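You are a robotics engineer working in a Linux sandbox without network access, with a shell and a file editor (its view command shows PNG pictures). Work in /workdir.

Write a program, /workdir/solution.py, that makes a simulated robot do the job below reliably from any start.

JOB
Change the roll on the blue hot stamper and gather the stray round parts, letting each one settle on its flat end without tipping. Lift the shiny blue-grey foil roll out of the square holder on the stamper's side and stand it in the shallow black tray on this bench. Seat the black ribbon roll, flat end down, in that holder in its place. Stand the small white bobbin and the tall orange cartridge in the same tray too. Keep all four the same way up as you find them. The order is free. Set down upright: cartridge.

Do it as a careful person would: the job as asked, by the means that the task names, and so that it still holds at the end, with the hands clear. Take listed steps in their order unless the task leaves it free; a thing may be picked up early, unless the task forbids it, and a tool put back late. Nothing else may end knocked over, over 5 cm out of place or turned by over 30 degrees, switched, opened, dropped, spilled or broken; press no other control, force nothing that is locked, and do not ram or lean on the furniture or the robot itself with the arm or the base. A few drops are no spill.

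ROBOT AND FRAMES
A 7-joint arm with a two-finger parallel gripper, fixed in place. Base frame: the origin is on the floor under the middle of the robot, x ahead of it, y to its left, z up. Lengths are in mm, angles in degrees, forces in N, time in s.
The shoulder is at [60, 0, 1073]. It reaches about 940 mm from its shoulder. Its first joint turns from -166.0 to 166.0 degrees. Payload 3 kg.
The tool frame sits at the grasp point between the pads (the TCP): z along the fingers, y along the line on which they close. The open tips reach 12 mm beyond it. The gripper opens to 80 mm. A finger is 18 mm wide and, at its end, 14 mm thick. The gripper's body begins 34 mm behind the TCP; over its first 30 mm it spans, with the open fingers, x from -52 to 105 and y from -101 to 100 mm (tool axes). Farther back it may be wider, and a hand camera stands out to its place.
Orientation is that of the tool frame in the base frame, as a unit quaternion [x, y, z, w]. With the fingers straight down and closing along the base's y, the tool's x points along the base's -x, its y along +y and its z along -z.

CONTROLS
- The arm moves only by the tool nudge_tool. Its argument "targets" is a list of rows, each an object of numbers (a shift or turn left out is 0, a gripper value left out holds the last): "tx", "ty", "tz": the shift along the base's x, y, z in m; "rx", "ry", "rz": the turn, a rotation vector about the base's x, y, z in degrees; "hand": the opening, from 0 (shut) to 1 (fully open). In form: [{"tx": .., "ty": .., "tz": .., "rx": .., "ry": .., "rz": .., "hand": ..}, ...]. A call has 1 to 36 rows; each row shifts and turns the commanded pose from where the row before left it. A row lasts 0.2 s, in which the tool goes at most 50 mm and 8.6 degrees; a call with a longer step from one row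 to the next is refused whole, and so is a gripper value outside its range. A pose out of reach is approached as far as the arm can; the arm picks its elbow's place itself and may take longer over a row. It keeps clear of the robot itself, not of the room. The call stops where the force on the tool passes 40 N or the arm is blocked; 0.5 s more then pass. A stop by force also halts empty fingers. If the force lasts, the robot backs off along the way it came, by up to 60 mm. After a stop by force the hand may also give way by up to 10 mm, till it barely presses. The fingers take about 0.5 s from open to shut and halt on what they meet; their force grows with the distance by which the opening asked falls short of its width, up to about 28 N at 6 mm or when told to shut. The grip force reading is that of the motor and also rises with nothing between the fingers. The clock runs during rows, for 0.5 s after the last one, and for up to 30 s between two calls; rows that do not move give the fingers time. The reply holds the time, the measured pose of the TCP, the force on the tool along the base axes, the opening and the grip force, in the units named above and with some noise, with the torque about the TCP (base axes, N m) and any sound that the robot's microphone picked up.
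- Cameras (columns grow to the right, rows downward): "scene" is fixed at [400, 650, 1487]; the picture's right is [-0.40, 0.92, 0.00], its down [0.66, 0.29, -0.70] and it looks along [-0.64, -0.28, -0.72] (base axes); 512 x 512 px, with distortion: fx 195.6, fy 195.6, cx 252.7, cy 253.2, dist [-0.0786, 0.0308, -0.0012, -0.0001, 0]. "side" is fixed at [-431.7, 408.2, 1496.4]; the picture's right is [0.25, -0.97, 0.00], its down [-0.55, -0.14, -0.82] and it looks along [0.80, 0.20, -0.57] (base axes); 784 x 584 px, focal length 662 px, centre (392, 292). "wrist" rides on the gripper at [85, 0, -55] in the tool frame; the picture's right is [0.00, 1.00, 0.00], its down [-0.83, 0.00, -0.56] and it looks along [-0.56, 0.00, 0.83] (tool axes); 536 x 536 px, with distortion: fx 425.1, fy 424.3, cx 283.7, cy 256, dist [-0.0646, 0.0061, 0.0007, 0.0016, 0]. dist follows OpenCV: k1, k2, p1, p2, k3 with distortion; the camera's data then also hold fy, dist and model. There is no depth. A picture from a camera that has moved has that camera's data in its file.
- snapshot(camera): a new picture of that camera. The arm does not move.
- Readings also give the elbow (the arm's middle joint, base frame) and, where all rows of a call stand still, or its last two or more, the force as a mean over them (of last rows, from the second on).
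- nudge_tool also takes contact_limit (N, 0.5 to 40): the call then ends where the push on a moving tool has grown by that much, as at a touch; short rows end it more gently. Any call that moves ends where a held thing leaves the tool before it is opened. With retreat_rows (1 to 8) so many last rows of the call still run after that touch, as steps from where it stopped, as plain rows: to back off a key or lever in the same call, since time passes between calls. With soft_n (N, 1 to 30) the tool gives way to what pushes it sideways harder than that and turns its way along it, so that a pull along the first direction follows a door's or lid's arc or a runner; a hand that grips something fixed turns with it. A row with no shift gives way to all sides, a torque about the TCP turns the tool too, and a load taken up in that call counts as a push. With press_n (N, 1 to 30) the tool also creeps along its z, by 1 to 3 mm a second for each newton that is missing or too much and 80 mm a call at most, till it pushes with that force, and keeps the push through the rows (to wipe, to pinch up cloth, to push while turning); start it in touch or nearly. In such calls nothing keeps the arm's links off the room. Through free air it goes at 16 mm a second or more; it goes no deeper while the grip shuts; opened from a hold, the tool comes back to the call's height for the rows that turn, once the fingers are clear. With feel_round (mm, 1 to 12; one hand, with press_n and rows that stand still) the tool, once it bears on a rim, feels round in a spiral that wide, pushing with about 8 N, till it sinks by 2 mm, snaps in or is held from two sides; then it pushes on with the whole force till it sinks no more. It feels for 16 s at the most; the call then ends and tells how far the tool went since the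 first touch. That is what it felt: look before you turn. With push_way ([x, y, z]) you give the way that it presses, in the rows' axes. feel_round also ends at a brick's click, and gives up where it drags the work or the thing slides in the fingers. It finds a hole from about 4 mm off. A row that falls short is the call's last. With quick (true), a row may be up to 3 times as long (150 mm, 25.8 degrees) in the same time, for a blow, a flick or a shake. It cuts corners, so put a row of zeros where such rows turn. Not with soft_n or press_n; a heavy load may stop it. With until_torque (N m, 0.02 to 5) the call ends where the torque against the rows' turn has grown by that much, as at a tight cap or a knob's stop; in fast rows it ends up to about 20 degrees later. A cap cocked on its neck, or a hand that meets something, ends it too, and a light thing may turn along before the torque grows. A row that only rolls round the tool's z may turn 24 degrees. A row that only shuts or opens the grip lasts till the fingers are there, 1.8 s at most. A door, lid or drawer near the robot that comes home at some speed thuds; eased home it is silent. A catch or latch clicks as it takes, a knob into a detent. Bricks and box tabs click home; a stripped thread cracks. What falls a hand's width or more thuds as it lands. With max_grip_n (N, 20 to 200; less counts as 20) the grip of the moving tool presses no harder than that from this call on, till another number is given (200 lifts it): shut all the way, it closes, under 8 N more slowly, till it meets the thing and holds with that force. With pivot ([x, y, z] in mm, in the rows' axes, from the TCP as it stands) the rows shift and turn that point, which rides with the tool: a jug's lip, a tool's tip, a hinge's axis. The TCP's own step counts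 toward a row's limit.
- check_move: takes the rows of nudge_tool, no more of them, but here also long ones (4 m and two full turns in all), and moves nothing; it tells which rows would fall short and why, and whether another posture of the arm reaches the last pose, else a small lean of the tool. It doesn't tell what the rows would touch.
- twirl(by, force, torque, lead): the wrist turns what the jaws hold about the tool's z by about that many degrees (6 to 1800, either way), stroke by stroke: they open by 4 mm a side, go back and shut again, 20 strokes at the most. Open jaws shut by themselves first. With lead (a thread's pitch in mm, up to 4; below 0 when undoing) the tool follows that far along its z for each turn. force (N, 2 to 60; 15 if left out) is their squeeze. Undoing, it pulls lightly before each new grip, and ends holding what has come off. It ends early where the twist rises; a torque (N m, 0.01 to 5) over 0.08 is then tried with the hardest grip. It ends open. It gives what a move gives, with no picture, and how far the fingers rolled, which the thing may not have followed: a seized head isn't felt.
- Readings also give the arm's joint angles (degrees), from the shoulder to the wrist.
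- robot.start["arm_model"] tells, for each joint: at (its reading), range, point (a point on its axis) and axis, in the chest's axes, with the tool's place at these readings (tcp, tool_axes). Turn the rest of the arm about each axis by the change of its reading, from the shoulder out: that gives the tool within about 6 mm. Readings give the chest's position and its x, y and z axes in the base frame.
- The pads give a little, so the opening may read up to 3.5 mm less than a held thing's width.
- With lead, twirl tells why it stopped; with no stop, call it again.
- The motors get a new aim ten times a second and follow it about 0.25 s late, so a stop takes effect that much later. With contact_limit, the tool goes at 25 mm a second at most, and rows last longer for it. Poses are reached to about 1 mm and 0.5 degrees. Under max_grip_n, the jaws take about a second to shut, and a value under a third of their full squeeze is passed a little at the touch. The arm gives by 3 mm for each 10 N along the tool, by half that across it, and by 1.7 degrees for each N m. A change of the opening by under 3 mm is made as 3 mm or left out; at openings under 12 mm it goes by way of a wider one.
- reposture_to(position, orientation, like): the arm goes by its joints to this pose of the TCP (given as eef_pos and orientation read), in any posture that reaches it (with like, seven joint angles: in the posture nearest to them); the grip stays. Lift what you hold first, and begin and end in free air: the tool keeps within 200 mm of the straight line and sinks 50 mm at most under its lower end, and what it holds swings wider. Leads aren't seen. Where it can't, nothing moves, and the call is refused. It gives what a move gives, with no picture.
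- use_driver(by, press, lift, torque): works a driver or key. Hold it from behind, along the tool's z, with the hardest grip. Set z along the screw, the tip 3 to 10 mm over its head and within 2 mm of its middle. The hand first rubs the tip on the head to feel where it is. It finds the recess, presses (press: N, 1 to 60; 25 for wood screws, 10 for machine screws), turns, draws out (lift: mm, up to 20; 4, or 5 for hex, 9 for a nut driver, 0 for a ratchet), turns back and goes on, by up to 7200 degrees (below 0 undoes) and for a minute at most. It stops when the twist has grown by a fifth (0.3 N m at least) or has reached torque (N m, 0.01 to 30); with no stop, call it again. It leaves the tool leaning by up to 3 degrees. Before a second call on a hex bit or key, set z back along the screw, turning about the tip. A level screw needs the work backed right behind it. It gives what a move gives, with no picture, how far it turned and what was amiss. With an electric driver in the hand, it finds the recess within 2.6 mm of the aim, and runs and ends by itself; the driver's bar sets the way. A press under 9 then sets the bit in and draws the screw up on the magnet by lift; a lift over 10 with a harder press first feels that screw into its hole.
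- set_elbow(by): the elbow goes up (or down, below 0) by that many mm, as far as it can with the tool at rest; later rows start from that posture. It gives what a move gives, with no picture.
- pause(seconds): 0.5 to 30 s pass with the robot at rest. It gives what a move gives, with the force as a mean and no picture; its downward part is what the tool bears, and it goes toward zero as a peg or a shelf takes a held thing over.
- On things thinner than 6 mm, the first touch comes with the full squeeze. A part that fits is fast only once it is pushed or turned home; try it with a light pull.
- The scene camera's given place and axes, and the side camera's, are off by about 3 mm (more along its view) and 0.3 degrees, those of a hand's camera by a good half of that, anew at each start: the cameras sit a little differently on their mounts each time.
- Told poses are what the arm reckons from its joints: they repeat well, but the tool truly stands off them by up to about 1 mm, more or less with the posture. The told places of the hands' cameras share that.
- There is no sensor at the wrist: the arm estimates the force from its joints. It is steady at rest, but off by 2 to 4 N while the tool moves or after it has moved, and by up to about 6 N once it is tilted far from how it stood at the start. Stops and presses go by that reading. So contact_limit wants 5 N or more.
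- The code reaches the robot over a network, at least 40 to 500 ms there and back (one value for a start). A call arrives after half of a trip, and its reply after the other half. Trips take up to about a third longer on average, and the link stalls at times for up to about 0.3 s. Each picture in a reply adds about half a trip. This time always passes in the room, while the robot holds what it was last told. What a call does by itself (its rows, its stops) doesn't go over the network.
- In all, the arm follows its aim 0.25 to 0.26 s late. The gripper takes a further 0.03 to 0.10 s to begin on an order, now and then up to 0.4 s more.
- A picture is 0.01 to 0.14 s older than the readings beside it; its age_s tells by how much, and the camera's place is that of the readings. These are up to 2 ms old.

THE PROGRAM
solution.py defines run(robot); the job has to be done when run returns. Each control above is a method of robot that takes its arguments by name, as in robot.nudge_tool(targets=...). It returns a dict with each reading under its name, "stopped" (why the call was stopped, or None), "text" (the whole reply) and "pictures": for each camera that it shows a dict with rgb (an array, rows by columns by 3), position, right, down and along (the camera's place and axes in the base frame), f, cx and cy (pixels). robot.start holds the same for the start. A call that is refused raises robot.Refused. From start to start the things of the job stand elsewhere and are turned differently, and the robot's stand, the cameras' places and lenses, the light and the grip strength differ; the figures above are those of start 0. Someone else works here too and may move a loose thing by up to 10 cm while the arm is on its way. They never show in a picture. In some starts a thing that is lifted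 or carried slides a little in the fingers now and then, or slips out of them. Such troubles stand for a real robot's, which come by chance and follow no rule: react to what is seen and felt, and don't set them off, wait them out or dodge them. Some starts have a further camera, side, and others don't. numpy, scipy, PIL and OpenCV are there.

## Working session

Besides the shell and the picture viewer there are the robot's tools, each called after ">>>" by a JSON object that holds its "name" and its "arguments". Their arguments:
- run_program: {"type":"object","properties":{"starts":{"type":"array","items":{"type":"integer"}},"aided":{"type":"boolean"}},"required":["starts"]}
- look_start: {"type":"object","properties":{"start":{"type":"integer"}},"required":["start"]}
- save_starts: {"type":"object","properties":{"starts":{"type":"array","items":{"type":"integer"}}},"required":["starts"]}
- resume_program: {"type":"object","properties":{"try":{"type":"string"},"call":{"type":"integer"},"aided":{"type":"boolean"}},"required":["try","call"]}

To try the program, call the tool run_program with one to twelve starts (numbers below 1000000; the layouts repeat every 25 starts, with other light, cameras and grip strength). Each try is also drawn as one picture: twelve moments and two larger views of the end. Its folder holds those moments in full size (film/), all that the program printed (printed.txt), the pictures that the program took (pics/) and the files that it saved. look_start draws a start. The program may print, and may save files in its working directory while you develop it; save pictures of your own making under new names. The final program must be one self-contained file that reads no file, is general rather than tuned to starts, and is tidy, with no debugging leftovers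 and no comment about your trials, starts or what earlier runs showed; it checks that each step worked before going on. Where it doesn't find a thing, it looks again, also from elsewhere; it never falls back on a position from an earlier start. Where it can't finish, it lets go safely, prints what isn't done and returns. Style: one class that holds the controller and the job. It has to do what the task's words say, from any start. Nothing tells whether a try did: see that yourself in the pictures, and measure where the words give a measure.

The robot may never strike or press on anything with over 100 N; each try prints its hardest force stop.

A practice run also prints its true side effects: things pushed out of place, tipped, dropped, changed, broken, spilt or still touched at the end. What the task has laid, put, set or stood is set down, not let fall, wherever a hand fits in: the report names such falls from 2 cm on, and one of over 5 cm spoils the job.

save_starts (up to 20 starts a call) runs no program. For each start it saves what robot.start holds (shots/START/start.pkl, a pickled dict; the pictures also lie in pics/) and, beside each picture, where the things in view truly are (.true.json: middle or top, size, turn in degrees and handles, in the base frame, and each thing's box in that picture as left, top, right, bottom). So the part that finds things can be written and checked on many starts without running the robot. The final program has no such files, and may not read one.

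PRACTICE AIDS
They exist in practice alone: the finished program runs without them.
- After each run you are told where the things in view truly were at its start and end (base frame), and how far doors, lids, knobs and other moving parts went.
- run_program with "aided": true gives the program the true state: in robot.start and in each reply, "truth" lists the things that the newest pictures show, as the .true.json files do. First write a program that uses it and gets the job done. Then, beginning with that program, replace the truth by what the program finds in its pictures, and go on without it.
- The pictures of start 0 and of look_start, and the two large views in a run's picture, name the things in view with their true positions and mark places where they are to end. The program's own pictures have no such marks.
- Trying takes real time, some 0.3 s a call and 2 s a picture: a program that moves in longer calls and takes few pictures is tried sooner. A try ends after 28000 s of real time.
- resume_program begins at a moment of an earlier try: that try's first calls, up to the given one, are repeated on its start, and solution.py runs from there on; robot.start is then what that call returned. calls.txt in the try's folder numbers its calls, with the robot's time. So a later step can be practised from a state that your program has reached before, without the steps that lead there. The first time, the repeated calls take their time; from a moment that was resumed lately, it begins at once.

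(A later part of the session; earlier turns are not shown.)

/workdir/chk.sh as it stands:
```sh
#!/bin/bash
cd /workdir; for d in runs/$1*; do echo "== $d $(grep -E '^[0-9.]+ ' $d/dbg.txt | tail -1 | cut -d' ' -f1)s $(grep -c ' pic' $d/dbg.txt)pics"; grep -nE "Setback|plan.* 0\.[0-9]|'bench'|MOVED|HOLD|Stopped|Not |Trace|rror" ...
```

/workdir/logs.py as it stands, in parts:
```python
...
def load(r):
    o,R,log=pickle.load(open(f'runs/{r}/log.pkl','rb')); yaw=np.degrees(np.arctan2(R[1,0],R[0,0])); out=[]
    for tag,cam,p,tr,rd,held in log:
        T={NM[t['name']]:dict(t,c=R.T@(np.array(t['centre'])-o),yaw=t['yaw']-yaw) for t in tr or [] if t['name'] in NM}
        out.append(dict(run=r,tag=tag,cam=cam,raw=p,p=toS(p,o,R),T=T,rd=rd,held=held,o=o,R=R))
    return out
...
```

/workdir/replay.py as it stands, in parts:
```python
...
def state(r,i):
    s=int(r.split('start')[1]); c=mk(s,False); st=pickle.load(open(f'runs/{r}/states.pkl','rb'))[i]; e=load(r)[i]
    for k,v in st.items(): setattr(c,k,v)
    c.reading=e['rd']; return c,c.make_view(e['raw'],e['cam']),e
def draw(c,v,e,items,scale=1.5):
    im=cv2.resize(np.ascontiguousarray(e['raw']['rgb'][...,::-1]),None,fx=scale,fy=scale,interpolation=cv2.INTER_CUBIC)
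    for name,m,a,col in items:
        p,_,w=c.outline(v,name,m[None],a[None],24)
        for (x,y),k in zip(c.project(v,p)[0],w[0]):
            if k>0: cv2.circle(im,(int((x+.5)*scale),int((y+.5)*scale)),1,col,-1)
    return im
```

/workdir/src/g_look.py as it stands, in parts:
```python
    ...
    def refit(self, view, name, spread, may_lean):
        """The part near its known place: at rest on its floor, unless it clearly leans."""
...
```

>>> {"name": "run_program", "arguments": {"starts": [17,18,19,20,21,22,23,24], "aided": true}}

```text
start 17: the program ran to its end; ended at 374 s after 171 calls; force stops 0; side effects: bobbin tipped; picture: runs/014_start17/film.png
truly, at the start (base frame, mm): foil roll middle [219.0, 757.0, 983.0], turned -45.0 degrees; tray middle [178.0, 498.0, 754.0], turned 44.0 degrees; ribbon roll middle [365.0, 218.0, 763.0], turned -107.0 degrees; hot stamper foil holder top [219.0, 757.0, 963.0], turned -45.0 degrees; bobbin middle [351.0, 542.0, 759.0], turned -22.0 degrees; glue cartridge middle [429.0, 554.0, 796.0], turned -26.0 degrees; hot staker power switch middle [469.0, 377.0, 1183.0], turned to 0.0 degrees (shut 0.0, open 90.0); hot stamper heat dial middle [41.0, 704.0, 1183.0], turned to 0.0 degrees (shut 0.0, open 240.0); hot staker heat dial middle [522.0, 323.0, 1183.0], turned to -0.0 degrees (shut 0.0, open 240.0); hot staker hot head middle [577.0, 426.0, 1034.0], slid to -0.0 (shut 0.0, open 74.0); hot stamper hot head middle [96.0, 808.0, 1032.0], slid to -0.0 (shut 0.0, open 76.0); hot staker left start button middle [371.0, 357.0, 813.0], slid to -0.0 (shut 0.0, open 5.0); hot stamper right start button middle [25.0, 605.0, 813.0], slid to -0.0 (shut 0.0, open 5.0)
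truly, at the end (base frame, mm): foil roll middle [188.0, 530.0, 767.0], turned 65.0 degrees; tray middle [178.0, 498.0, 754.0], turned 44.0 degrees; ribbon roll middle [219.0, 756.0, 983.0], turned -96.0 degrees; hot stamper foil holder top [219.0, 757.0, 963.0], turned -45.0 degrees; bobbin middle [362.0, 786.0, 763.0], turned -102.0 degrees; glue cartridge middle [244.0, 490.0, 800.0], turned -26.0 degrees; hot stamper heat dial middle [41.0, 704.0, 1183.0], turned to 0.0 degrees (shut 0.0, open 240.0); hot stamper hot head middle [96.0, 808.0, 1032.0], slid to -0.0 (shut 0.0, open 76.0); set up instruction sleeve middle [440.0, 927.0, 1327.0], turned to 0.0 degrees (shut -20.0, open 50.0); hot stamping instruction sleeve middle [-17.0, 923.0, 1438.0], turned to 0.0 degrees (shut -12.0, open 50.0); hot stamper right start button middle [25.0, 605.0, 813.0], slid to -0.0 (shut 0.0, open 5.0); hot staker power switch middle [469.0, 377.0, 1183.0], turned to 0.0 degrees (shut 0.0, open 90.0)
truly, parts that move: hot staker power switch turns from 0 (shut) to 90 (open) degrees: 0 at the start, 0 to 0 on the way, 0 at the end; hot stamper heat dial turns from 0 (shut) to 240 (open) degrees: 0 at the start, 0 to 0 on the way, 0 at the end; hot staker heat dial turns from 0 (shut) to 240 (open) degrees: -0 at the start, -0 to -0 on the way, -0 at the end; hot staker hot head slides from 0 (shut) to 74 (open) mm: -0 at the start, -0 to -0 on the way, -0 at the end; hot stamper hot head slides from 0 (shut) to 76 (open) mm: -0 at the start, -0 to -0 on the way, -0 at the end; hot staker left start button slides from 0 (shut) to 5 (open) mm: -0 at the start, -0 to -0 on the way, -0 at the end; hot stamper right start button slides from 0 (shut) to 5 (open) mm: -0 at the start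, -0 to -0 on the way, -0 at the end; set up instruction sleeve turns from -20 (shut) to 50 (open) degrees: 0 at the start, 0 to 0 on the way, 0 at the end

start 18: the program ran to its end; ended at 302 s after 137 calls; force stops 0; side effects: none; picture: runs/014_start18/film.png
truly, at the start (base frame, mm): foil roll middle [78.0, 827.0, 983.0], turned -45.0 degrees; tray middle [100.0, 517.0, 754.0], turned 62.0 degrees; ribbon roll middle [208.0, 335.0, 763.0], turned 14.0 degrees; hot stamper foil holder top [78.0, 827.0, 963.0], turned -45.0 degrees; bobbin middle [132.0, 753.0, 759.0], turned -135.0 degrees; glue cartridge middle [214.0, 865.0, 796.0], turned -5.0 degrees; hot stamper heat dial middle [-100.0, 775.0, 1183.0], turned to 0.0 degrees (shut 0.0, open 240.0); hot staker power switch middle [328.0, 448.0, 1183.0], turned to 0.0 degrees (shut 0.0, open 90.0); hot stamper hot head middle [-46.0, 879.0, 1032.0], slid to -0.0 (shut 0.0, open 76.0)
truly, at the end (base frame, mm): foil roll middle [49.0, 509.0, 767.0], turned 45.0 degrees; tray middle [100.0, 517.0, 754.0], turned 62.0 degrees; ribbon roll middle [80.0, 827.0, 983.0], turned 94.0 degrees; hot stamper foil holder top [78.0, 827.0, 963.0], turned -45.0 degrees; bobbin middle [103.0, 563.0, 763.0], turned -145.0 degrees; glue cartridge middle [143.0, 498.0, 800.0], turned -25.0 degrees; hot stamper heat dial middle [-100.0, 775.0, 1183.0], turned to 0.0 degrees (shut 0.0, open 240.0); hot stamper hot head middle [-46.0, 879.0, 1032.0], slid to -0.0 (shut 0.0, open 76.0); set up instruction sleeve middle [298.0, 998.0, 1327.0], turned to 0.0 degrees (shut -20.0, open 50.0); hot staker power switch middle [328.0, 448.0, 1183.0], turned to 0.0 degrees (shut 0.0, open 90.0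); hot stamper right start button middle [-117.0, 675.0, 813.0], slid to -0.0 (shut 0.0, open 5.0); hot stamping instruction sleeve middle [-159.0, 994.0, 1438.0], turned to 0.0 degrees (shut -12.0, open 50.0)
truly, parts that move: hot stamper heat dial turns from 0 (shut) to 240 (open) degrees: 0 at the start, 0 to 0 on the way, 0 at the end; hot staker power switch turns from 0 (shut) to 90 (open) degrees: 0 at the start, 0 to 0 on the way, 0 at the end; hot stamper hot head slides from 0 (shut) to 76 (open) mm: -0 at the start, -0 to -0 on the way, -0 at the end; hot staker hot head slides from 0 (shut) to 74 (open) mm: -0 at the start, -0 to -0 on the way, -0 at the end; hot staker left start button slides from 0 (shut) to 5 (open) mm: -0 at the start, -0 to -0 on the way, -0 at the end; hot stamper right start button slides from 0 (shut) to 5 (open) mm: -0 at the start, -0 to -0 on the way, -0 at the end; set up instruction sleeve turns from -20 (shut) to 50 (open) degrees: 0 at the start, 0 to 0 on the way, 0 at the end; hot stamping instruction sleeve turns from -12 (shut) to 50 (open) degrees: 0 at the start, 0 to 0 on the way, 0 at the end

start 19: the program ran to its end; ended at 258 s after 123 calls; force stops 0; side effects: none; picture: runs/014_start19/film.png
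truly, at the start (base frame, mm): foil roll middle [640.0, 530.0, 983.0], turned -90.0 degrees; tray middle [562.0, 425.0, 754.0], turned 19.0 degrees; ribbon roll middle [342.0, 49.0, 763.0], turned 5.0 degrees; hot stamper foil holder top [640.0, 530.0, 963.0], turned -90.0 degrees; bobbin middle [351.0, 366.0, 759.0], turned -54.0 degrees; glue cartridge middle [675.0, 219.0, 796.0], turned 158.0 degrees; hot staker power switch middle [548.0, 85.0, 1183.0], turned to 0.0 degrees (shut 0.0, open 90.0); hot staker heat dial middle [547.0, 9.0, 1183.0], turned to -0.0 degrees (shut 0.0, open 240.0); hot staker hot head middle [660.0, 43.0, 1034.0], slid to -0.0 (shut 0.0, open 74.0); hot stamper heat dial middle [477.0, 619.0, 1183.0], turned to 0.0 degrees (shut 0.0, open 240.0); hot staker left start button middle [465.0, 140.0, 813.0], slid to -0.0 (shut 0.0, open 5.0)
truly, at the end (base frame, mm): foil roll middle [550.0, 465.0, 767.0], turned -59.0 degrees; tray middle [562.0, 425.0, 754.0], turned 19.0 degrees; ribbon roll middle [640.0, 529.0, 983.0], turned 97.0 degrees; hot stamper foil holder top [640.0, 530.0, 963.0], turned -90.0 degrees; bobbin middle [533.0, 394.0, 763.0], turned -53.0 degrees; glue cartridge middle [617.0, 391.0, 800.0], turned -133.0 degrees; hot stamper heat dial middle [477.0, 619.0, 1183.0], turned to 0.0 degrees (shut 0.0, open 240.0); hot stamper hot head middle [589.0, 654.0, 1032.0], slid to -0.0 (shut 0.0, open 76.0); hot stamper power switch middle [478.0, 695.0, 1183.0], turned to 0.0 degrees (shut 0.0, open 90.0); hot staker hot head middle [660.0, 43.0, 1034.0], slid to -0.0 (shut 0.0, open 74.0); hot staker left start button middle [465.0, 140.0, 813.0], slid to -0.0 (shut 0.0, open 5.0); hot stamper right start button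 middle [395.0, 560.0, 813.0], slid to -0.0 (shut 0.0, open 5.0)
truly, parts that move: hot staker power switch turns from 0 (shut) to 90 (open) degrees: 0 at the start, 0 to 0 on the way, 0 at the end; hot staker heat dial turns from 0 (shut) to 240 (open) degrees: -0 at the start, -0 to -0 on the way, -0 at the end; hot staker hot head slides from 0 (shut) to 74 (open) mm: -0 at the start, -0 to -0 on the way, -0 at the end; hot stamper heat dial turns from 0 (shut) to 240 (open) degrees: 0 at the start, 0 to 0 on the way, 0 at the end; hot staker left start button slides from 0 (shut) to 5 (open) mm: -0 at the start, -0 to -0 on the way, -0 at the end; hot stamper hot head slides from 0 (shut) to 76 (open) mm: -0 at the start, -0 to -0 on the way, -0 at the end; hot stamper power switch turns from 0 (shut) to 90 (open) degrees: 0 at the start, 0 to 0 on the way, 0 at the end; hot stamper right start button slides from 0 (shut) to 5 (open) mm: -0 at the start, -0 to -0 on the way, -0 at the end

start 20: the program ran to its end; ended at 331 s after 127 calls; force stops 0; side effects: none; picture: runs/014_start20/film.png
truly, at the start (base frame, mm): foil roll middle [790.0, 280.0, 983.0], turned -90.0 degrees; tray middle [683.0, 84.0, 754.0], turned -89.0 degrees; ribbon roll middle [533.0, -235.0, 763.0], turned 149.0 degrees; hot stamper foil holder top [790.0, 280.0, 963.0], turned -90.0 degrees; bobbin middle [727.0, -59.0, 759.0], turned 62.0 degrees; glue cartridge middle [931.0, 73.0, 796.0], turned -83.0 degrees; hot stamper heat dial middle [627.0, 369.0, 1183.0], turned to 0.0 degrees (shut 0.0, open 240.0); hot stamper power switch middle [628.0, 445.0, 1183.0], turned to 0.0 degrees (shut 0.0, open 90.0); hot stamper hot head middle [739.0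, 404.0, 1032.0], slid to -0.0 (shut 0.0, open 76.0); hot stamper right start button middle [545.0, 310.0, 813.0], slid to -0.0 (shut 0.0, open 5.0); hot stamper left start button middle [545.0, 500.0, 813.0], slid to -0.0 (shut 0.0, open 5.0)
truly, at the end (base frame, mm): foil roll middle [725.0, 86.0, 767.0], turned -10.0 degrees; tray middle [683.0, 84.0, 754.0], turned -89.0 degrees; ribbon roll middle [790.0, 278.0, 983.0], turned -166.0 degrees; hot stamper foil holder top [790.0, 280.0, 963.0], turned -90.0 degrees; bobbin middle [664.0, 85.0, 763.0], turned 133.0 degrees; glue cartridge middle [634.0, 43.0, 800.0], turned -93.0 degrees; hot stamper heat dial middle [627.0, 369.0, 1183.0], turned to 0.0 degrees (shut 0.0, open 240.0); hot stamper hot head middle [739.0, 404.0, 1032.0], slid to -0.0 (shut 0.0, open 76.0); hot stamper power switch middle [628.0, 445.0, 1183.0], turned to 0.0 degrees (shut 0.0, open 90.0); set up instruction sleeve middle [1066.0, 245.0, 1327.0], turned to 0.0 degrees (shut -20.0, open 50.0); hot staker power switch middle [698.0, -165.0, 1183.0], turned to 0.0 degrees (shut 0.0, open 90.0); hot stamping instruction sleeve middle [740.0, 565.0, 1438.0], turned to 0.0 degrees (shut -12.0, open 50.0); hot stamper right start button middle [545.0, 310.0, 813.0], slid to -0.0 (shut 0.0, open 5.0)
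truly, parts that move: hot stamper heat dial turns from 0 (shut) to 240 (open) degrees: 0 at the start, 0 to 0 on the way, 0 at the end; hot stamper power switch turns from 0 (shut) to 90 (open) degrees: 0 at the start, 0 to 0 on the way, 0 at the end; hot stamper hot head slides from 0 (shut) to 76 (open) mm: -0 at the start, -0 to -0 on the way, -0 at the end; hot stamper right start button slides from 0 (shut) to 5 (open) mm: -0 at the start, -0 to -0 on the way, -0 at the end; hot stamper left start button slides from 0 (shut) to 5 (open) mm: -0 at the start, -0 to -0 on the way, -0 at the end; hot staker power switch turns from 0 (shut) to 90 (open) degrees: 0 at the start, 0 to 0 on the way, 0 at the end; hot staker heat dial turns from 0 (shut) to 240 (open) degrees: -0 at the start, -0 to -0 on the way, -0 at the end; hot staker hot head slides from 0 (shut) to 74 (open) mm: -0 at the start, -0 to -0 on the way, -0 at the end

start 21: the program ran to its end; ended at 239 s after 118 calls; force stops 0; side effects: none; picture: runs/014_start21/film.png
truly, at the start (base frame, mm): foil roll middle [740.0, 430.0, 983.0], turned -90.0 degrees; tray middle [523.0, 314.0, 754.0], turned 81.0 degrees; ribbon roll middle [653.0, 147.0, 763.0], turned 126.0 degrees; hot stamper foil holder top [740.0, 430.0, 963.0], turned -90.0 degrees; bobbin middle [472.0, 15.0, 759.0], turned -122.0 degrees; glue cartridge middle [576.0, 104.0, 796.0], turned 15.0 degrees; hot staker heat dial middle [647.0, -91.0, 1183.0], turned to -0.0 degrees (shut 0.0, open 240.0); hot staker power switch middle [648.0, -15.0, 1183.0], turned to 0.0 degrees (shut 0.0, open 90.0); hot staker hot head middle [760.0, -57.0, 1034.0], slid to -0.0 (shut 0.0, open 74.0)
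truly, at the end (base frame, mm): foil roll middle [546.0, 344.0, 767.0], turned -60.0 degrees; tray middle [523.0, 314.0, 754.0], turned 81.0 degrees; ribbon roll middle [740.0, 430.0, 983.0], turned -39.0 degrees; hot stamper foil holder top [740.0, 430.0, 963.0], turned -90.0 degrees; bobbin middle [498.0, 278.0, 763.0], turned -62.0 degrees; glue cartridge middle [568.0, 267.0, 800.0], turned 15.0 degrees; hot stamper heat dial middle [577.0, 519.0, 1183.0], turned to 0.0 degrees (shut 0.0, open 240.0); hot stamper hot head middle [689.0, 554.0, 1032.0], slid to -0.0 (shut 0.0, open 76.0); hot stamper power switch middle [578.0, 595.0, 1183.0], turned to 0.0 degrees (shut 0.0, open 90.0); set up instruction sleeve middle [1016.0, 395.0, 1327.0], turned to 0.0 degrees (shut -20.0, open 50.0); hot staker power switch middle [648.0, -15.0, 1183.0], turned to 0.0 degrees (shut 0.0, open 90.0); hot stamper right start button middle [495.0, 460.0, 813.0], slid to -0.0 (shut 0.0, open 5.0)
truly, parts that move: hot staker heat dial turns from 0 (shut) to 240 (open) degrees: -0 at the start, -0 to -0 on the way, -0 at the end; hot staker power switch turns from 0 (shut) to 90 (open) degrees: 0 at the start, 0 to 0 on the way, 0 at the end; hot staker hot head slides from 0 (shut) to 74 (open) mm: -0 at the start, -0 to -0 on the way, -0 at the end; hot staker left start button slides from 0 (shut) to 5 (open) mm: -0 at the start, -0 to -0 on the way, -0 at the end; hot staker right start button slides from 0 (shut) to 5 (open) mm: -0 at the start, -0 to -0 on the way, -0 at the end; hot stamper heat dial turns from 0 (shut) to 240 (open) degrees: 0 at the start, 0 to 0 on the way, 0 at the end; hot stamper hot head slides from 0 (shut) to 76 (open) mm: -0 at the start, -0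 to -0 on the way, -0 at the end; hot stamper power switch turns from 0 (shut) to 90 (open) degrees: 0 at the start, 0 to 0 on the way, 0 at the end

start 22: the program ran to its end; ended at 268 s after 129 calls; force stops 0; side effects: none; picture: runs/014_start22/film.png
truly, at the start (base frame, mm): foil roll middle [290.0, 757.0, 983.0], turned -45.0 degrees; tray middle [231.0, 542.0, 754.0], turned -141.0 degrees; ribbon roll middle [390.0, 402.0, 763.0], turned -97.0 degrees; hot stamper foil holder top [290.0, 757.0, 963.0], turned -45.0 degrees; bobbin middle [397.0, 231.0, 759.0], turned -173.0 degrees; glue cartridge middle [443.0, 740.0, 796.0], turned 48.0 degrees; hot stamper heat dial middle [112.0, 704.0, 1183.0], turned to 0.0 degrees (shut 0.0, open 240.0); hot stamper power switch middle [59.0, 759.0, 1183.0], turned to 0.0 degrees (shut 0.0, open 90.0); hot stamper hot head middle [166.0, 808.0, 1032.0], slid to -0.0 (shut 0.0, open 76.0); hot stamper right start button middle [96.0, 605.0, 813.0], slid to -0.0 (shut 0.0, open 5.0); hot stamping instruction sleeve middle [53.0, 923.0, 1438.0], turned to 0.0 degrees (shut -12.0, open 50.0)
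truly, at the end (base frame, mm): foil roll middle [234.0, 491.0, 767.0], turned 15.0 degrees; tray middle [231.0, 542.0, 754.0], turned -141.0 degrees; ribbon roll middle [290.0, 757.0, 983.0], turned 29.0 degrees; hot stamper foil holder top [290.0, 757.0, 963.0], turned -45.0 degrees; bobbin middle [274.0, 553.0, 763.0], turned 178.0 degrees; glue cartridge middle [231.0, 609.0, 800.0], turned 49.0 degrees; hot stamper heat dial middle [112.0, 704.0, 1183.0], turned to 0.0 degrees (shut 0.0, open 240.0); hot stamper hot head middle [166.0, 808.0, 1032.0], slid to -0.0 (shut 0.0, open 76.0); hot stamper power switch middle [59.0, 759.0, 1183.0], turned to 0.0 degrees (shut 0.0, open 90.0); hot stamper right start button middle [96.0, 605.0, 813.0], slid to -0.0 (shut 0.0, open 5.0); hot staker power switch middle [540.0, 377.0, 1183.0], turned to 0.0 degrees (shut 0.0, open 90.0); hot stamping instruction sleeve middle [53.0, 923.0, 1438.0], turned to 0.0 degrees (shut -12.0, open 50.0)
truly, parts that move: hot stamper heat dial turns from 0 (shut) to 240 (open) degrees: 0 at the start, 0 to 0 on the way, 0 at the end; hot stamper power switch turns from 0 (shut) to 90 (open) degrees: 0 at the start, 0 to 0 on the way, 0 at the end; hot stamper hot head slides from 0 (shut) to 76 (open) mm: -0 at the start, -0 to -0 on the way, -0 at the end; hot stamper right start button slides from 0 (shut) to 5 (open) mm: -0 at the start, -0 to -0 on the way, -0 at the end; hot stamping instruction sleeve turns from -12 (shut) to 50 (open) degrees: 0 at the start, 0 to 0 on the way, 0 at the end; hot staker power switch turns from 0 (shut) to 90 (open) degrees: 0 at the start, 0 to 0 on the way, 0 at the end; hot stamper left start button slides from 0 (shut) to 5 (open) mm: -0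 at the start, -0 to -0 on the way, -0 at the end; hot staker heat dial turns from 0 (shut) to 240 (open) degrees: -0 at the start, -0 to -0 on the way, -0 at the end

start 23: the program ran to its end; ended at 317 s after 140 calls; force stops 0; side effects: none; picture: runs/014_start23/film.png
truly, at the start (base frame, mm): foil roll middle [590.0, 580.0, 983.0], turned -90.0 degrees; tray middle [359.0, 409.0, 754.0], turned -102.0 degrees; ribbon roll middle [346.0, 109.0, 763.0], turned 112.0 degrees; hot stamper foil holder top [590.0, 580.0, 963.0], turned -90.0 degrees; bobbin middle [421.0, 267.0, 759.0], turned -126.0 degrees; glue cartridge middle [622.0, 335.0, 796.0], turned -26.0 degrees; hot staker heat dial middle [497.0, 59.0, 1183.0], turned to -0.0 degrees (shut 0.0, open 240.0); hot staker power switch middle [498.0, 135.0, 1183.0], turned to 0.0 degrees (shut 0.0, open 90.0); hot staker hot head middle [610.0, 93.0, 1034.0], slid to -0.0 (shut 0.0, open 74.0); hot staker right start button middle [415.0, 0.0, 813.0], slid to -0.0 (shut 0.0, open 5.0)
truly, at the end (base frame, mm): foil roll middle [382.0, 437.0, 767.0], turned -70.0 degrees; tray middle [359.0, 409.0, 754.0], turned -102.0 degrees; ribbon roll middle [590.0, 578.0, 983.0], turned -152.0 degrees; hot stamper foil holder top [590.0, 580.0, 963.0], turned -90.0 degrees; bobbin middle [372.0, 366.0, 763.0], turned -161.0 degrees; glue cartridge middle [304.0, 381.0, 800.0], turned -57.0 degrees; hot stamper heat dial middle [427.0, 669.0, 1183.0], turned to 0.0 degrees (shut 0.0, open 240.0); hot stamper hot head middle [539.0, 704.0, 1032.0], slid to -0.0 (shut 0.0, open 76.0); hot stamper power switch middle [428.0, 745.0, 1183.0], turned to 0.0 degrees (shut 0.0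, open 90.0); set up instruction sleeve middle [866.0, 545.0, 1327.0], turned to 0.0 degrees (shut -20.0, open 50.0); hot stamper right start button middle [345.0, 610.0, 813.0], slid to -0.0 (shut 0.0, open 5.0); hot staker power switch middle [498.0, 135.0, 1183.0], turned to 0.0 degrees (shut 0.0, open 90.0)
truly, parts that move: hot staker heat dial turns from 0 (shut) to 240 (open) degrees: -0 at the start, -0 to -0 on the way, -0 at the end; hot staker power switch turns from 0 (shut) to 90 (open) degrees: 0 at the start, 0 to 0 on the way, 0 at the end; hot staker hot head slides from 0 (shut) to 74 (open) mm: -0 at the start, -0 to -0 on the way, -0 at the end; hot staker right start button slides from 0 (shut) to 5 (open) mm: -0 at the start, -0 to -0 on the way, -0 at the end; hot stamper heat dial turns from 0 (shut) to 240 (open) degrees: 0 at the start, 0 to 0 on the way, 0 at the end; hot stamper power switch turns from 0 (shut) to 90 (open) degrees: 0 at the start, 0 to 0 on the way, 0 at the end; hot stamper hot head slides from 0 (shut) to 76 (open) mm: -0 at the start, -0 to -0 on the way, -0 at the end; hot staker left start button slides from 0 (shut) to 5 (open) mm: -0 at the start, -0 to -0 on the way, -0 at the end

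start 24: the program ran to its end; ended at 253 s after 123 calls; force stops 0; side effects: none; picture: runs/014_start24/film.png
truly, at the start (base frame, mm): foil roll middle [590.0, 580.0, 983.0], turned -90.0 degrees; tray middle [345.0, 461.0, 754.0], turned 71.0 degrees; ribbon roll middle [344.0, 19.0, 763.0], turned -92.0 degrees; hot stamper foil holder top [590.0, 580.0, 963.0], turned -90.0 degrees; bobbin middle [551.0, 433.0, 759.0], turned -90.0 degrees; glue cartridge middle [669.0, 450.0, 796.0], turned -99.0 degrees; hot staker heat dial middle [497.0, 59.0, 1183.0], turned to -0.0 degrees (shut 0.0, open 240.0); hot staker power switch middle [498.0, 135.0, 1183.0], turned to 0.0 degrees (shut 0.0, open 90.0); hot staker hot head middle [610.0, 93.0, 1034.0], slid to -0.0 (shut 0.0, open 74.0); hot staker right start button middle [415.0, 0.0, 813.0], slid to -0.0 (shut 0.0, open 5.0); hot staker left start button middle [415.0, 190.0, 813.0], slid to -0.0 (shut 0.0, open 5.0)
truly, at the end (base frame, mm): foil roll middle [352.0, 428.0, 767.0], turned -80.0 degrees; tray middle [345.0, 461.0, 754.0], turned 71.0 degrees; ribbon roll middle [589.0, 579.0, 983.0], turned -63.0 degrees; hot stamper foil holder top [590.0, 580.0, 963.0], turned -90.0 degrees; bobbin middle [379.0, 493.0, 763.0], turned -61.0 degrees; glue cartridge middle [309.0, 517.0, 800.0], turned -39.0 degrees; hot stamper heat dial middle [427.0, 669.0, 1183.0], turned to 0.0 degrees (shut 0.0, open 240.0); hot stamper hot head middle [539.0, 704.0, 1032.0], slid to -0.0 (shut 0.0, open 76.0); hot stamper power switch middle [428.0, 745.0, 1183.0], turned to 0.0 degrees (shut 0.0, open 90.0); set up instruction sleeve middle [866.0, 545.0, 1327.0], turned to 0.0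 degrees (shut -20.0, open 50.0); hot staker power switch middle [498.0, 135.0, 1183.0], turned to 0.0 degrees (shut 0.0, open 90.0); hot stamper right start button middle [345.0, 610.0, 813.0], slid to -0.0 (shut 0.0, open 5.0)
truly, parts that move: hot staker heat dial turns from 0 (shut) to 240 (open) degrees: -0 at the start, -0 to -0 on the way, -0 at the end; hot staker power switch turns from 0 (shut) to 90 (open) degrees: 0 at the start, 0 to 0 on the way, 0 at the end; hot staker hot head slides from 0 (shut) to 74 (open) mm: -0 at the start, -0 to -0 on the way, -0 at the end; hot staker right start button slides from 0 (shut) to 5 (open) mm: -0 at the start, -0 to -0 on the way, -0 at the end; hot staker left start button slides from 0 (shut) to 5 (open) mm: -0 at the start, -0 to -0 on the way, -0 at the end; hot stamper heat dial turns from 0 (shut) to 240 (open) degrees: 0 at the start, 0 to 0 on the way, 0 at the end; hot stamper hot head slides from 0 (shut) to 76 (open) mm: -0 at the start, -0 to -0 on the way, -0 at the end; hot stamper power switch turns from 0 (shut) to 90 (open) degrees: 0 at the start, 0 to 0 on the way, 0 at the end
```

```bash
cd /workdir && ./chk.sh 014 20; grep -n -A60 -m1 "Setback" runs/014_start17/dbg.txt | cut -c1-170 | head -150 | grep -vE "close_in|True unsure \[\]"; tail -22 runs/014_start17/dbg.txt | cut -c1-150
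```

```text
== runs/014_start17 373.8s 68pics
19:Setback: the bobbin slipped out of the fingers.
61:    False unsure []  HOLD CHANGED [16.1  0.  19.1] -0.0
63:Setback: the ribbon roll slid in the fingers and was put back.
118:plan plan_fetch ('bobbin', 'tray', 12.0) 0.3
129:plan plan_carry ('bobbin', 'tray') 0.6
131:Setback: the bobbin slipped out of the fingers.
134:Setback: no way to the bobbin.
137:Setback: no way to the bobbin.
140:Setback: no way to the bobbin.
143:Setback: no way to the bobbin.
146:Setback: no way to the bobbin.
149:Setback: no way to the bobbin.
152:Setback: no way to the bobbin.
155:Setback: no way to the bobbin.
158:Setback: no way to the bobbin.
161:Setback: no way to the bobbin.
168:Not done: the bobbin has not been set in the tray.
== runs/014_start18 301.4s 53pics
15:Setback: the bobbin is not where it was.
79:plan plan_carry ('ribbon roll', 'holder') 0.6
== runs/014_start19 257.8s 49pics
58:   TRUTH MOVED ribbon roll [ 481. -298.  763.] [ 433. -247.  763.] 0
60:Setback: the ribbon roll has moved.
63:plan plan_fetch ('ribbon roll', 'holder', 10.5) 0.6
== runs/014_start20 329.7s 50pics
10:plan plan_fetch ('bobbin', 'tray', 12.0) 0.3
== runs/014_start21 238.5s 48pics
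== runs/014_start22 267.5s 50pics
58:   TRUTH MOVED ribbon roll [ 321. -179.  763.] [303. -94. 763.] 0
60:Setback: the ribbon roll has moved.
63:plan plan_fetch ('ribbon roll', 'holder', 10.5) 0.6
74:plan plan_carry ('ribbon roll', 'holder') 0.6
== runs/014_start23 316.8s 52pics
10:   TRUTH MOVED bobbin [ 311. -171.  759.] [ 297. -104.  759.] 0
12:Setback: the bobbin has moved.
65:plan plan_fetch ('ribbon roll', 'holder', 10.5) 0.6
66:Setback: the arm fell short.
94:plan plan_fetch ('ribbon roll', 'holder', 3.0) 0.3
105:plan plan_carry ('ribbon roll', 'holder') 0.3
== runs/014_start24 253.3s 50pics
60:plan plan_fetch ('ribbon roll', 'holder', 10.5) 0.3
19:Setback: the bobbin slipped out of the fingers.
20-48.4 pic7 survey [ 206.6  -63.1 1169.3 -135.   -34.2] F[-1.9, 1.3, 1.6] w79.9 
21-    False unsure ['bob!', 'foi', 'rib']  foi=1.6 tra=2.1 rib=3.6 bob=53.2/t90 car=2.3 
22-54.2 pic8 survey [  37.    11.7 1170.3 -165.1  -33.7] F[-1.4, 0.0, 2.5] w79.9 
23-    True unsure ['rib']  foi=1.6 tra=2.1 rib=3.6 bob=2.0/t90 car=2.3 
24-66.3 pic9 survey [ 497.  -279.6  953.7 -179.7  -25.8] F[-1.4, 0.5, 2.4] w79.9 
26-plan plan_fetch ('foil roll', 'tray', 10.5) 1.0
35-92.9 pic14 fetch [  -1.     2.  1024.6  -30.    29.6] F[-1.6, -0.1, 0.7] w55.4 
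36-    False unsure []  foi=1.0 tra=2.1 rib=1.7 bob=2.0/t90 car=2.3 
37-plan plan_carry ('foil roll', 'tray') 1.0
38-97.6 pic15 deliver [  87.6  -16.9 1033.5  -29.6   29.5] F[-0.9, 0.8, 1.1] w55.4 
39-    False unsure []  foi=0.6 tra=2.1 rib=1.7 bob=2.0/t90 car=2.3 
40-103.1 pic16 deliver [107.3 -51.8 823.3   6.3  29. ] F[-2.3, 0.3, 1.9] w55.4 
41-    False unsure []  foi=0.7 tra=2.1 rib=1.7 bob=2.0/t90 car=2.3 
42-110.5 pic17 let_down [ 137.8 -180.7  808.2   80.    29.8] F[0.3, 2.6, -1.2] w55.4 
43-    False unsure []  foi=0.6 tra=2.1 rib=1.7 bob=2.0/t90 car=2.3 
44-113.0 pic18 let_down [ 138.  -180.6  793.5   80.    29.8] F[-0.4, 3.8, -1.1] w55.4 
45-    False unsure []  foi=0.7 tra=2.1 rib=1.7 bob=2.0/t90 car=2.3 
46-118.7 stop [ 137.4 -180.1  776.1   80.    29.8] F[-1.1, 2.4, -0.7] w55.4 stopped in row 21: the force on the tool changed by as much as was asked; the commanded po
47-123.7 pic19 deliver [ 143.7 -150.1  848.2   80.    29.8] F[-1.2, 2.2, -0.4] w68.5 
49-129.9 pic20 survey [ 170.  -125.7 1169.3   74.9  -33.7] F[-0.8, -0.2, -1.8] w79.9 
50-    False unsure []  foi=1.2 tra=0.8 rib=1.7 bob=1.6/t90 car=2.3 
51-plan plan_fetch ('ribbon roll', 'holder', 10.5) 1.0
60-156.7 pic25 fetch [ 481.5 -277.   804.9  -50.    40.2] F[-2.5, -0.9, 0.1] w51.9 
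61-    False unsure []  foi=1.2 tra=0.8 rib=1.3 bob=1.6/t90 car=2.3 HOLD CHANGED [16.1  0.  19.1] -0.0
62-159.8 stop [ 481.2 -276.8  796.8  -49.9   40. ] F[-2.8, -1.4, 2.9] w51.9 stopped in row 7: the force on the tool changed by as much as was asked; the commanded pos
63-Setback: the ribbon roll slid in the fingers and was put back.
64-175.3 pic26 survey [ 170.  -126.9 1169.6   75.2  -34.3] F[-0.7, 0.1, -0.8] w79.9 
65-    False unsure ['rib']  foi=1.2 tra=0.7 rib=1.3 bob=1.6/t90 car=2.3 
66-182.4 pic27 survey [ 444.4 -266.5  949.4  -15.   -34.1] F[0.5, 3.4, -2.1] w79.9 
68-plan plan_fetch ('ribbon roll', 'holder', 10.5) 1.0
77-204.0 pic32 fetch [ 481.6 -278.   804.6  -40.    35.2] F[-1.2, 0.9, 1.2] w54.0 
78-    False unsure []  foi=1.2 tra=1.4 rib=0.8 bob=1.6/t90 car=2.3 
79-plan plan_carry ('ribbon roll', 'holder') 1.0
    False unsure []  foi=0.4 tra=1.2 rib=1.4 bob=1.6/t90 car=0.8 
Setback: no way to the bobbin.
353.4 pic61 survey [ 170.5 -127.3 1169.8   75.1  -33.7] F[-0.6, 0.2, -0.3] w79.9 
    False unsure []  foi=0.4 tra=1.1 rib=1.4 bob=1.6/t90 car=0.8 
Setback: no way to the bobbin.
356.4 pic62 survey [ 170.3 -126.8 1169.9   74.9  -34.1] F[-0.3, 0.2, 0.1] w79.9 
    False unsure []  foi=0.4 tra=1.4 rib=1.4 bob=1.6/t90 car=0.8 
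Setback: no way to the bobbin.
359.5 pic63 survey [ 170.3 -126.8 1170.    74.9  -34.1] F[-0.2, 0.2, 0.0] w79.9 
    False unsure []  foi=0.4 tra=1.4 rib=1.4 bob=1.6/t90 car=0.8 
Setback: no way to the bobbin.
362.6 pic64 survey [ 170.3 -126.8 1170.    74.9  -34.1] F[-0.3, 0.2, 0.2] w79.9 
    False unsure []  foi=0.4 tra=1.4 rib=1.4 bob=1.6/t90 car=0.8 
Setback: no way to the bobbin.
365.8 pic65 survey [ 170.3 -126.7 1170.    74.9  -33.7] F[-0.1, -0.4, 0.2] w79.9 
    False unsure []  foi=0.4 tra=1.4 rib=1.4 bob=1.6/t90 car=0.8 
368.3 pic66 survey [ 170.2 -126.2 1169.4   74.9  -34.1] F[-2.3, -0.4, 0.4] w79.9 
    False unsure ['rib']  foi=0.7 tra=1.2 rib=1.4 bob=1.4/t90 car=1.0 
373.8 pic67 survey [  25.7  -26.3 1169.3  135.1  -34. ] F[-1.9, -0.6, 1.5] w79.9 
    True unsure []  foi=0.7 tra=0.6 rib=1.0 bob=1.4/t90 car=1.0 
Not done: the bobbin has not been set in the tray.
cell err [-1.38867881  2.72867547 -0.        ] [-1.99382955  1.52292409 -0.        ] holder [-1.03467592  2.07097512]
```

View /workdir/runs/014_start17/film.png

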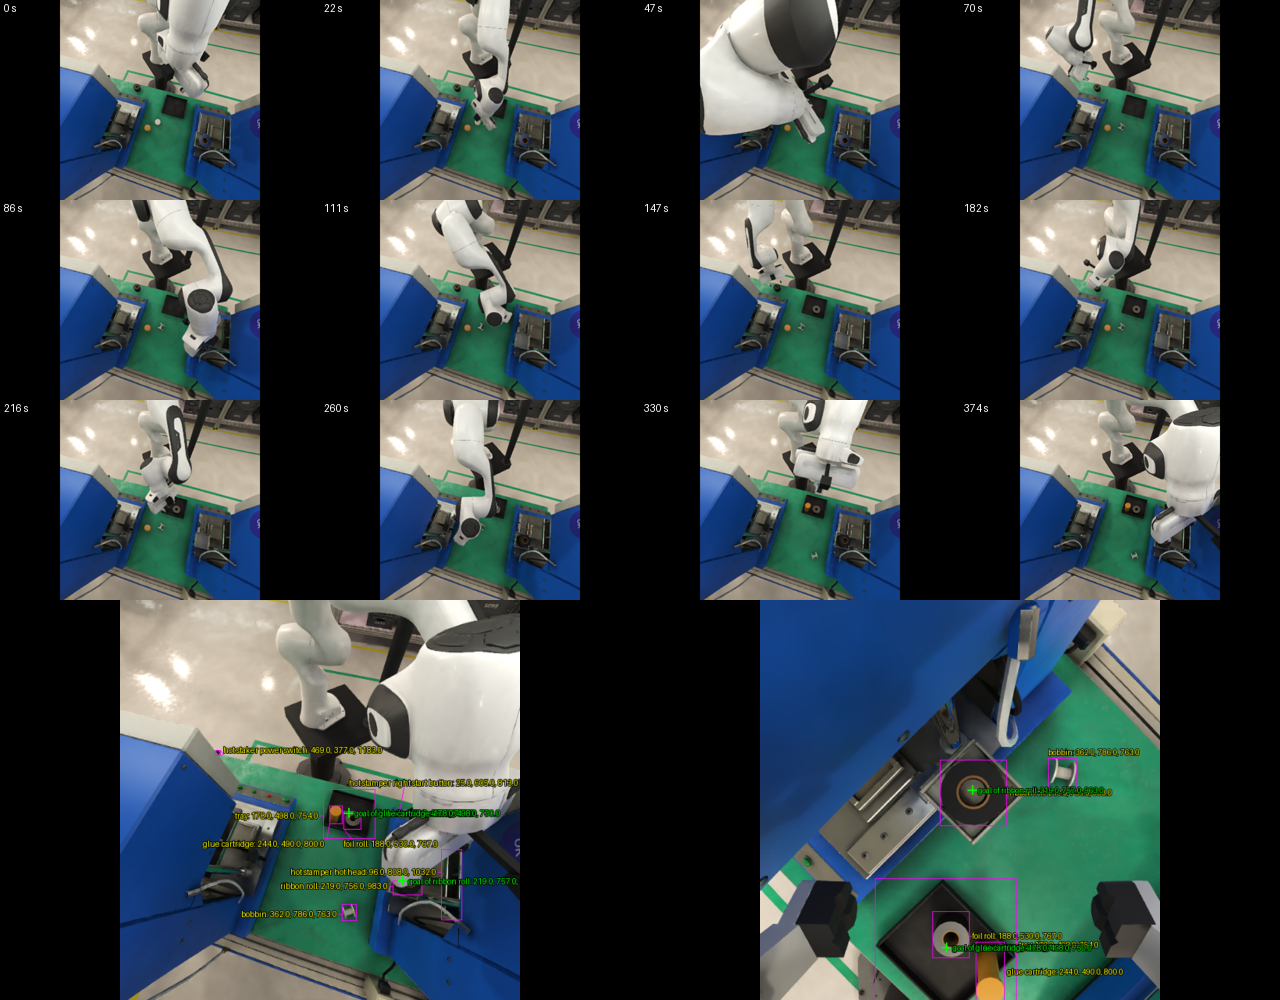

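```bash
cd /workdir && sed -n '6,19p;116,133p' runs/014_start17/dbg.txt | cut -c1-150; echo; sed -n '62,70p;92,108p' runs/014_start23/dbg.txt | cut -c1-150; echo; sed -n '1,22p' runs/014_start18/dbg.txt | cut -c1-130; cat replay.py randtest.py
```

```text
plan plan_fetch ('bobbin', 'tray', 12.0) 1.0
22.4 pic2 close_in [ 230.7  -74.8  840.1 -130.2   15.3] F[-1.6, 0.3, 0.3] w61.0 
    True unsure []  foi=1.6 tra=1.9 rib=3.6 bob=1.8 car=1.5 
25.7 pic3 close_in [ 238.   -64.5  798.3 -130.2   15.1] F[-0.9, -0.4, -0.4] w61.0 
    True unsure []  foi=1.6 tra=1.9 rib=3.6 bob=1.3 car=1.5 
28.0 pic4 close_in [ 242.2  -61.4  774.9 -129.7   14.6] F[0.3, 1.1, -1.0] w61.0 
    True unsure []  foi=1.6 tra=1.9 rib=3.6 bob=0.9 car=1.5 
29.9 pic5 close_in [ 242.8  -58.1  762.8 -130.2   15.2] F[0.2, 0.8, -0.9] w61.0 
    True unsure []  foi=1.6 tra=1.9 rib=3.6 bob=1.0 car=1.5 
34.8 pic6 fetch [ 243.6  -58.9  795.4 -129.8   15.1] F[-0.2, 0.6, -2.6] w39.1 
    False unsure []  foi=1.6 tra=1.9 rib=3.6 bob=1.4 car=1.5 
plan plan_carry ('bobbin', 'tray') 1.0
41.8 stop [192.3 -82.6 800.  -82.5  16.4] F[-1.6, -0.8, 1.2] w0.0 stopped in row 20: the held thing left the tool; the commanded pose is now the measu
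Setback: the bobbin slipped out of the fingers.
298.2 pic49 survey [ 147.1 -108.9 1169.8   29.7  -34. ] F[-0.1, 0.8, -2.0] w79.8 
    False unsure []  foi=1.2 tra=2.1 rib=1.0 bob=1.6/t90 car=0.7 
plan plan_fetch ('bobbin', 'tray', 12.0) 0.3
309.5 pic50 close_in [220.5  -4.2 801.   65.7  35.2] F[-1.4, 3.2, 1.2] w60.8 
    True unsure []  foi=1.2 tra=2.1 rib=1.0 bob=0.8/t90 car=0.7 
312.3 pic51 close_in [216.1 -18.6 780.5  65.5  34.9] F[-0.6, 3.4, 1.0] w60.8 
    True unsure []  foi=1.2 tra=2.1 rib=1.0 bob=1.3/t90 car=0.7 
314.4 pic52 close_in [212.  -26.7 770.1  65.6  35. ] F[-0.7, 2.4, 0.9] w60.8 
    True unsure []  foi=1.2 tra=2.1 rib=1.0 bob=0.8/t90 car=0.7 
316.3 pic53 close_in [210.9 -28.9 763.5  65.6  35.2] F[-1.0, 3.2, 1.1] w60.8 
    True unsure []  foi=1.2 tra=2.1 rib=1.0 bob=1.1/t90 car=0.7 
319.8 pic54 fetch [211.2 -29.6 783.2  65.6  35.3] F[0.0, 2.6, 0.4] w38.8 
    False unsure []  foi=1.2 tra=2.1 rib=1.0 bob=3.8/t90 car=0.7 
plan plan_carry ('bobbin', 'tray') 0.6
324.5 stop [179.4 -30.5 803.5  78.2  29.7] F[-1.2, 3.1, 0.8] w0.0 stopped in row 7: the held thing left the tool; the commanded pose is now the measur
Setback: the bobbin slipped out of the fingers.
331.3 pic55 survey [ 179.5 -128.1 1170.    90.1  -33.9] F[-1.4, -1.0, -0.4] w79.9 
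    False unsure []  foi=0.4 tra=1.4 rib=1.4 bob=1.6/t90 car=0.8 

    True unsure []  foi=2.7 tra=2.3 rib=1.7 bob=1.5 car=0.8 
144.4 pic26 survey [ 161.2 -122.  1169.8   60.   -33.9] F[-0.1, 0.3, 0.8] w79.9 
    False unsure []  foi=2.7 tra=2.1 rib=1.7 bob=1.5 car=0.8 
plan plan_fetch ('ribbon roll', 'holder', 10.5) 0.6
Setback: the arm fell short.
167.3 pic27 survey [ 141.9  -90.3 1170.1   -0.3  -34. ] F[0.6, 0.5, 0.1] w75.8 
    False unsure []  foi=2.7 tra=2.7 rib=1.7 bob=1.5 car=0.8 
plan plan_fetch ('cartridge', 'tray', 19.0) 1.0
184.8 pic28 close_in [215.4  14.4 902.3  30.2 -24.9] F[1.0, 0.1, 2.2] w58.8 
227.5 pic38 survey [ 152.6 -117.8 1169.5   45.   -34.2] F[0.5, -0.4, 1.0] w79.9 
    False unsure []  foi=2.7 tra=1.9 rib=1.7 bob=1.5 car=1.4 
plan plan_fetch ('ribbon roll', 'holder', 3.0) 0.3
256.7 pic39 close_in [ 458.6 -266.8  816.5 -120.4   35.2] F[0.6, 0.6, -0.7] w76.1 
    True unsure []  foi=2.7 tra=1.9 rib=1.4 bob=1.5 car=1.4 
258.8 pic40 close_in [ 464.5 -255.1  795.2 -119.9   34.9] F[-0.9, 0.2, 1.6] w76.1 
    True unsure []  foi=2.7 tra=1.9 rib=1.8 bob=1.5 car=1.4 
260.5 pic41 close_in [ 467.8 -247.3  785.2 -119.8   34.9] F[-1.6, 1.3, 1.4] w76.1 
    True unsure []  foi=2.7 tra=1.9 rib=1.7 bob=1.5 car=1.4 
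261.9 pic42 close_in [ 469.8 -245.   780.6 -119.8   34.9] F[0.8, -0.7, 0.8] w76.1 
    True unsure []  foi=2.7 tra=1.9 rib=2.0 bob=1.5 car=1.4 
265.5 pic43 fetch [ 470.2 -244.5  798.7 -119.8   35.3] F[0.5, 0.9, -1.7] w53.0 
    False unsure []  foi=2.7 tra=1.9 rib=1.7 bob=1.5 car=1.4 
plan plan_carry ('ribbon roll', 'holder') 0.3
273.6 pic44 deliver [ 337.9 -272.8  849.1 -101.8   32.8] F[1.4, -1.4, 0.2] w53.0 
    False unsure []  foi=2.7 tra=1.9 rib=1.7/t2 bob=1.5 car=1.4 
279.6 pic45 deliver [ 286.6 -133.3  965.8  -47.1   34.3] F[-0.5, 0.3, -0.8] w53.0 

5.9 pic0 find_cell [ 164.1 -105.9 1170.9 -135.   -25.7] F[0.0, 1.6, -0.1] w80.1 
9.3 pic1 find_cell [  59.3   15.7 1162.8 -165.   -42.3] F[-0.7, 1.9, 1.0] w80.1 
    False unsure ['rib!', 'tra!']  foi=0.5 tra=? rib=? bob=1.0 car=1.6 
    False unsure []  foi=0.5 tra=0.5 rib=2.7 bob=1.0 car=1.6 
    False unsure []  foi=0.5 tra=0.4 rib=2.7 bob=1.0 car=1.6 
plan plan_fetch ('bobbin', 'tray', 12.0) 1.0
25.2 pic2 close_in [111.7 -32.2 837.9 -40.1  20.2] F[-1.3, 0.6, 1.2] w60.9 
    True unsure []  foi=0.5 tra=0.4 rib=2.7 bob=1.1 car=1.6 
28.5 pic3 close_in [100.4 -22.9 797.1 -39.9  20.2] F[-0.5, 0.4, 0.5] w60.9 
    True unsure []  foi=0.5 tra=0.4 rib=2.7 bob=1.2 car=1.6 
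31.0 pic4 close_in [ 94.  -17.8 773.7 -39.9  19.8] F[-0.7, 0.1, 0.5] w60.9 
    False unsure []  foi=0.5 tra=0.4 rib=2.7 bob=1.1 car=1.6 
33.1 pic5 close_in [ 91.5 -14.7 762.7 -40.   19.8] F[-0.4, 0.4, 0.6] w60.9 
    False unsure ['bob!']  foi=0.5 tra=0.4 rib=2.7 bob=1.1 car=1.6 
Setback: the bobbin is not where it was.
45.5 pic6 survey [ 179.  -112.2 1170.6  -90.   -25.9] F[1.3, 1.8, 0.9] w80.1 
    False unsure []  foi=0.5 tra=0.1 rib=2.7 bob=1.3 car=1.6 
plan plan_fetch ('bobbin', 'tray', 12.0) 1.0
55.8 pic7 close_in [104.4 -20.5 841.5 -30.1  10.1] F[0.8, -0.8, 1.8] w60.9 
    True unsure []  foi=0.5 tra=0.1 rib=2.7 bob=1.0 car=1.6 
59.1 pic8 close_in [ 96.3 -18.1 798.9 -30.   10.1] F[0.4, 0.1, 2.3] w60.9 
    True unsure []  foi=0.5 tra=0.1 rib=2.7 bob=0.9 car=1.6 
from dev import *
def state(r,i):
    s=int(r.split('start')[1]); c=mk(s,False); st=pickle.load(open(f'runs/{r}/states.pkl','rb'))[i]; e=load(r)[i]
    for k,v in st.items(): setattr(c,k,v)
    c.reading=e['rd']; return c,c.make_view(e['raw'],e['cam']),e
def draw(c,v,e,items,scale=1.5):
    im=cv2.resize(np.ascontiguousarray(e['raw']['rgb'][...,::-1]),None,fx=scale,fy=scale,interpolation=cv2.INTER_CUBIC)
    for name,m,a,col in items:
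        p,_,w=c.outline(v,name,m[None],a[None],24)
        for (x,y),k in zip(c.project(v,p)[0],w[0]):
            if k>0: cv2.circle(im,(int((x+.5)*scale),int((y+.5)*scale)),1,col,-1)
    return im
from plantest import *
mode=sys.argv[1]; rng=np.random.default_rng(int(sys.argv[2]))
for k in range(int(sys.argv[3])):
    s=int(rng.integers(25)); c=mkp(s)
    n=rng.choice(list(PARTS)) if mode!='car' else 'cartridge'; p=PARTS[n]
    if n=='ribbon roll': c.parts['foil roll']=(np.r_[c.tray[:2],767],UP)
    old=c.parts[n][0]
    for _ in range(999):
        a=rng.uniform(0,2*np.pi); ax=UP if mode=='up' else np.array([np.cos(a),np.sin(a),0])
        if n=='foil roll' or mode!='up' or rng.random()<.3: xy=rng.uniform((20,-290),(340,60))
        else: xy=old[:2]+rng.uniform(40,100)*np.array([np.cos(a),np.sin(a)])
        m=np.r_[xy,743+(p.height/2 if mode=='up' else p.radius)]
        E=m+np.outer([-1,0,1],ax*(1,1,0))*(p.height/2-p.radius*.5)
        if c.bench_room(E).min()>p.radius+2 and c.gaps(n,E[:,:2]).min()>3 and (np.abs(c.to_tray(E))-TRAY_HALF).max(1).min()>p.radius+2: break
    c.parts[n]=(m,ax); c.ready=lambda:[n]; t=time.time(); out=''
    for j in range(3):
        try: out+=move(c)
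        except Setback as e: out+=' X'
        if c.is_done(n): break
    print('OK ' if c.is_done(n) else 'BAD',s,n[:3],xy.round(),'hd%.0f'%np.degrees(a) if mode!='up' else '',out,'%.0fs'%(time.time()-t),flush=True)
```

```bash
cd /workdir && export OMP_NUM_THREADS=1 && cat > /tmp/t.py <<'E'
import sys; sys.path.insert(0,'/workdir')
from replay import *
ims=[]
for r,i in (('014_start18',3),('014_start18',4),('014_start18',5),('014_start21',5)):
    c,v,e=state(r,i); m,a=c.parts['bobbin']; s=c.refit(v,'bobbin',7,True); print(r,i,s.middle-m,s.axis,s.share,s.edges,s.colour)
    ims.append(draw(c,v,e,[('bobbin',s.middle,s.axis,(0,0,255))],1.0)[150:,70:-70])
cv2.imwrite('/tmp/a.png',np.hstack(ims))
for d in sorted(glob.glob('runs/014*')):
    r=d[5:]; L=load(r); out=[]
    for i,e in enumerate(L[:8]):
        if e['tag'].startswith('close_in'):
            c,v,e=state(r,i); s=c.refit(v,'bobbin',7,True); out.append('%.2f/%.2f/%.2f'%(s.share,s.edges,s.colour))
    print(r,out)
E
python3 /tmp/t.py
```

```text
014_start18 3 [ 0. -0.  0.] [0. 0. 1.] 0.9999999886473284 0.6459718515661237 0.6593591638513513
014_start18 4 [-0.2  0.3 -0.4] [0. 0. 1.] 0.999999988505943 0.6428630264539261 0.4859797297297297
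014_start18 5 [-0.3  0.2 -0.5] [0. 0. 1.] 0.9999999878147718 0.6364521755952165 0.3567567567567567
014_start21 5 [0.1 0.3 0.5] [0. 0. 1.] 0.9999999880793434 0.8430118524776739 0.9108108108108108
014_start17 ['1.00/0.82/0.99', '1.00/0.78/0.87', '1.00/0.79/0.67', '1.00/0.71/0.37']
014_start18 ['1.00/0.69/0.86', '1.00/0.65/0.66', '1.00/0.64/0.49', '1.00/0.64/0.36', '1.00/0.73/0.91']
014_start19 ['1.00/0.85/0.99', '1.00/0.75/0.99', '1.00/0.85/0.99', '1.00/0.77/0.94']
014_start20 ['1.00/0.78/0.81', '0.80/0.73/0.60', '0.46/0.76/0.47', '0.19/0.84/0.62']
014_start21 ['1.00/0.82/0.99', '1.00/0.80/0.99', '1.00/0.93/0.99', '1.00/0.84/0.91']
014_start22 ['1.00/0.86/0.99', '1.00/0.76/0.99', '1.00/0.88/0.99', '0.93/0.82/0.88']
014_start23 ['1.00/0.06/0.02', '1.00/0.97/0.99', '1.00/0.93/0.99', '1.00/1.02/0.88']
014_start24 ['1.00/0.72/0.99', '1.00/0.70/0.99', '1.00/0.76/0.97', '1.00/0.70/0.36']
```

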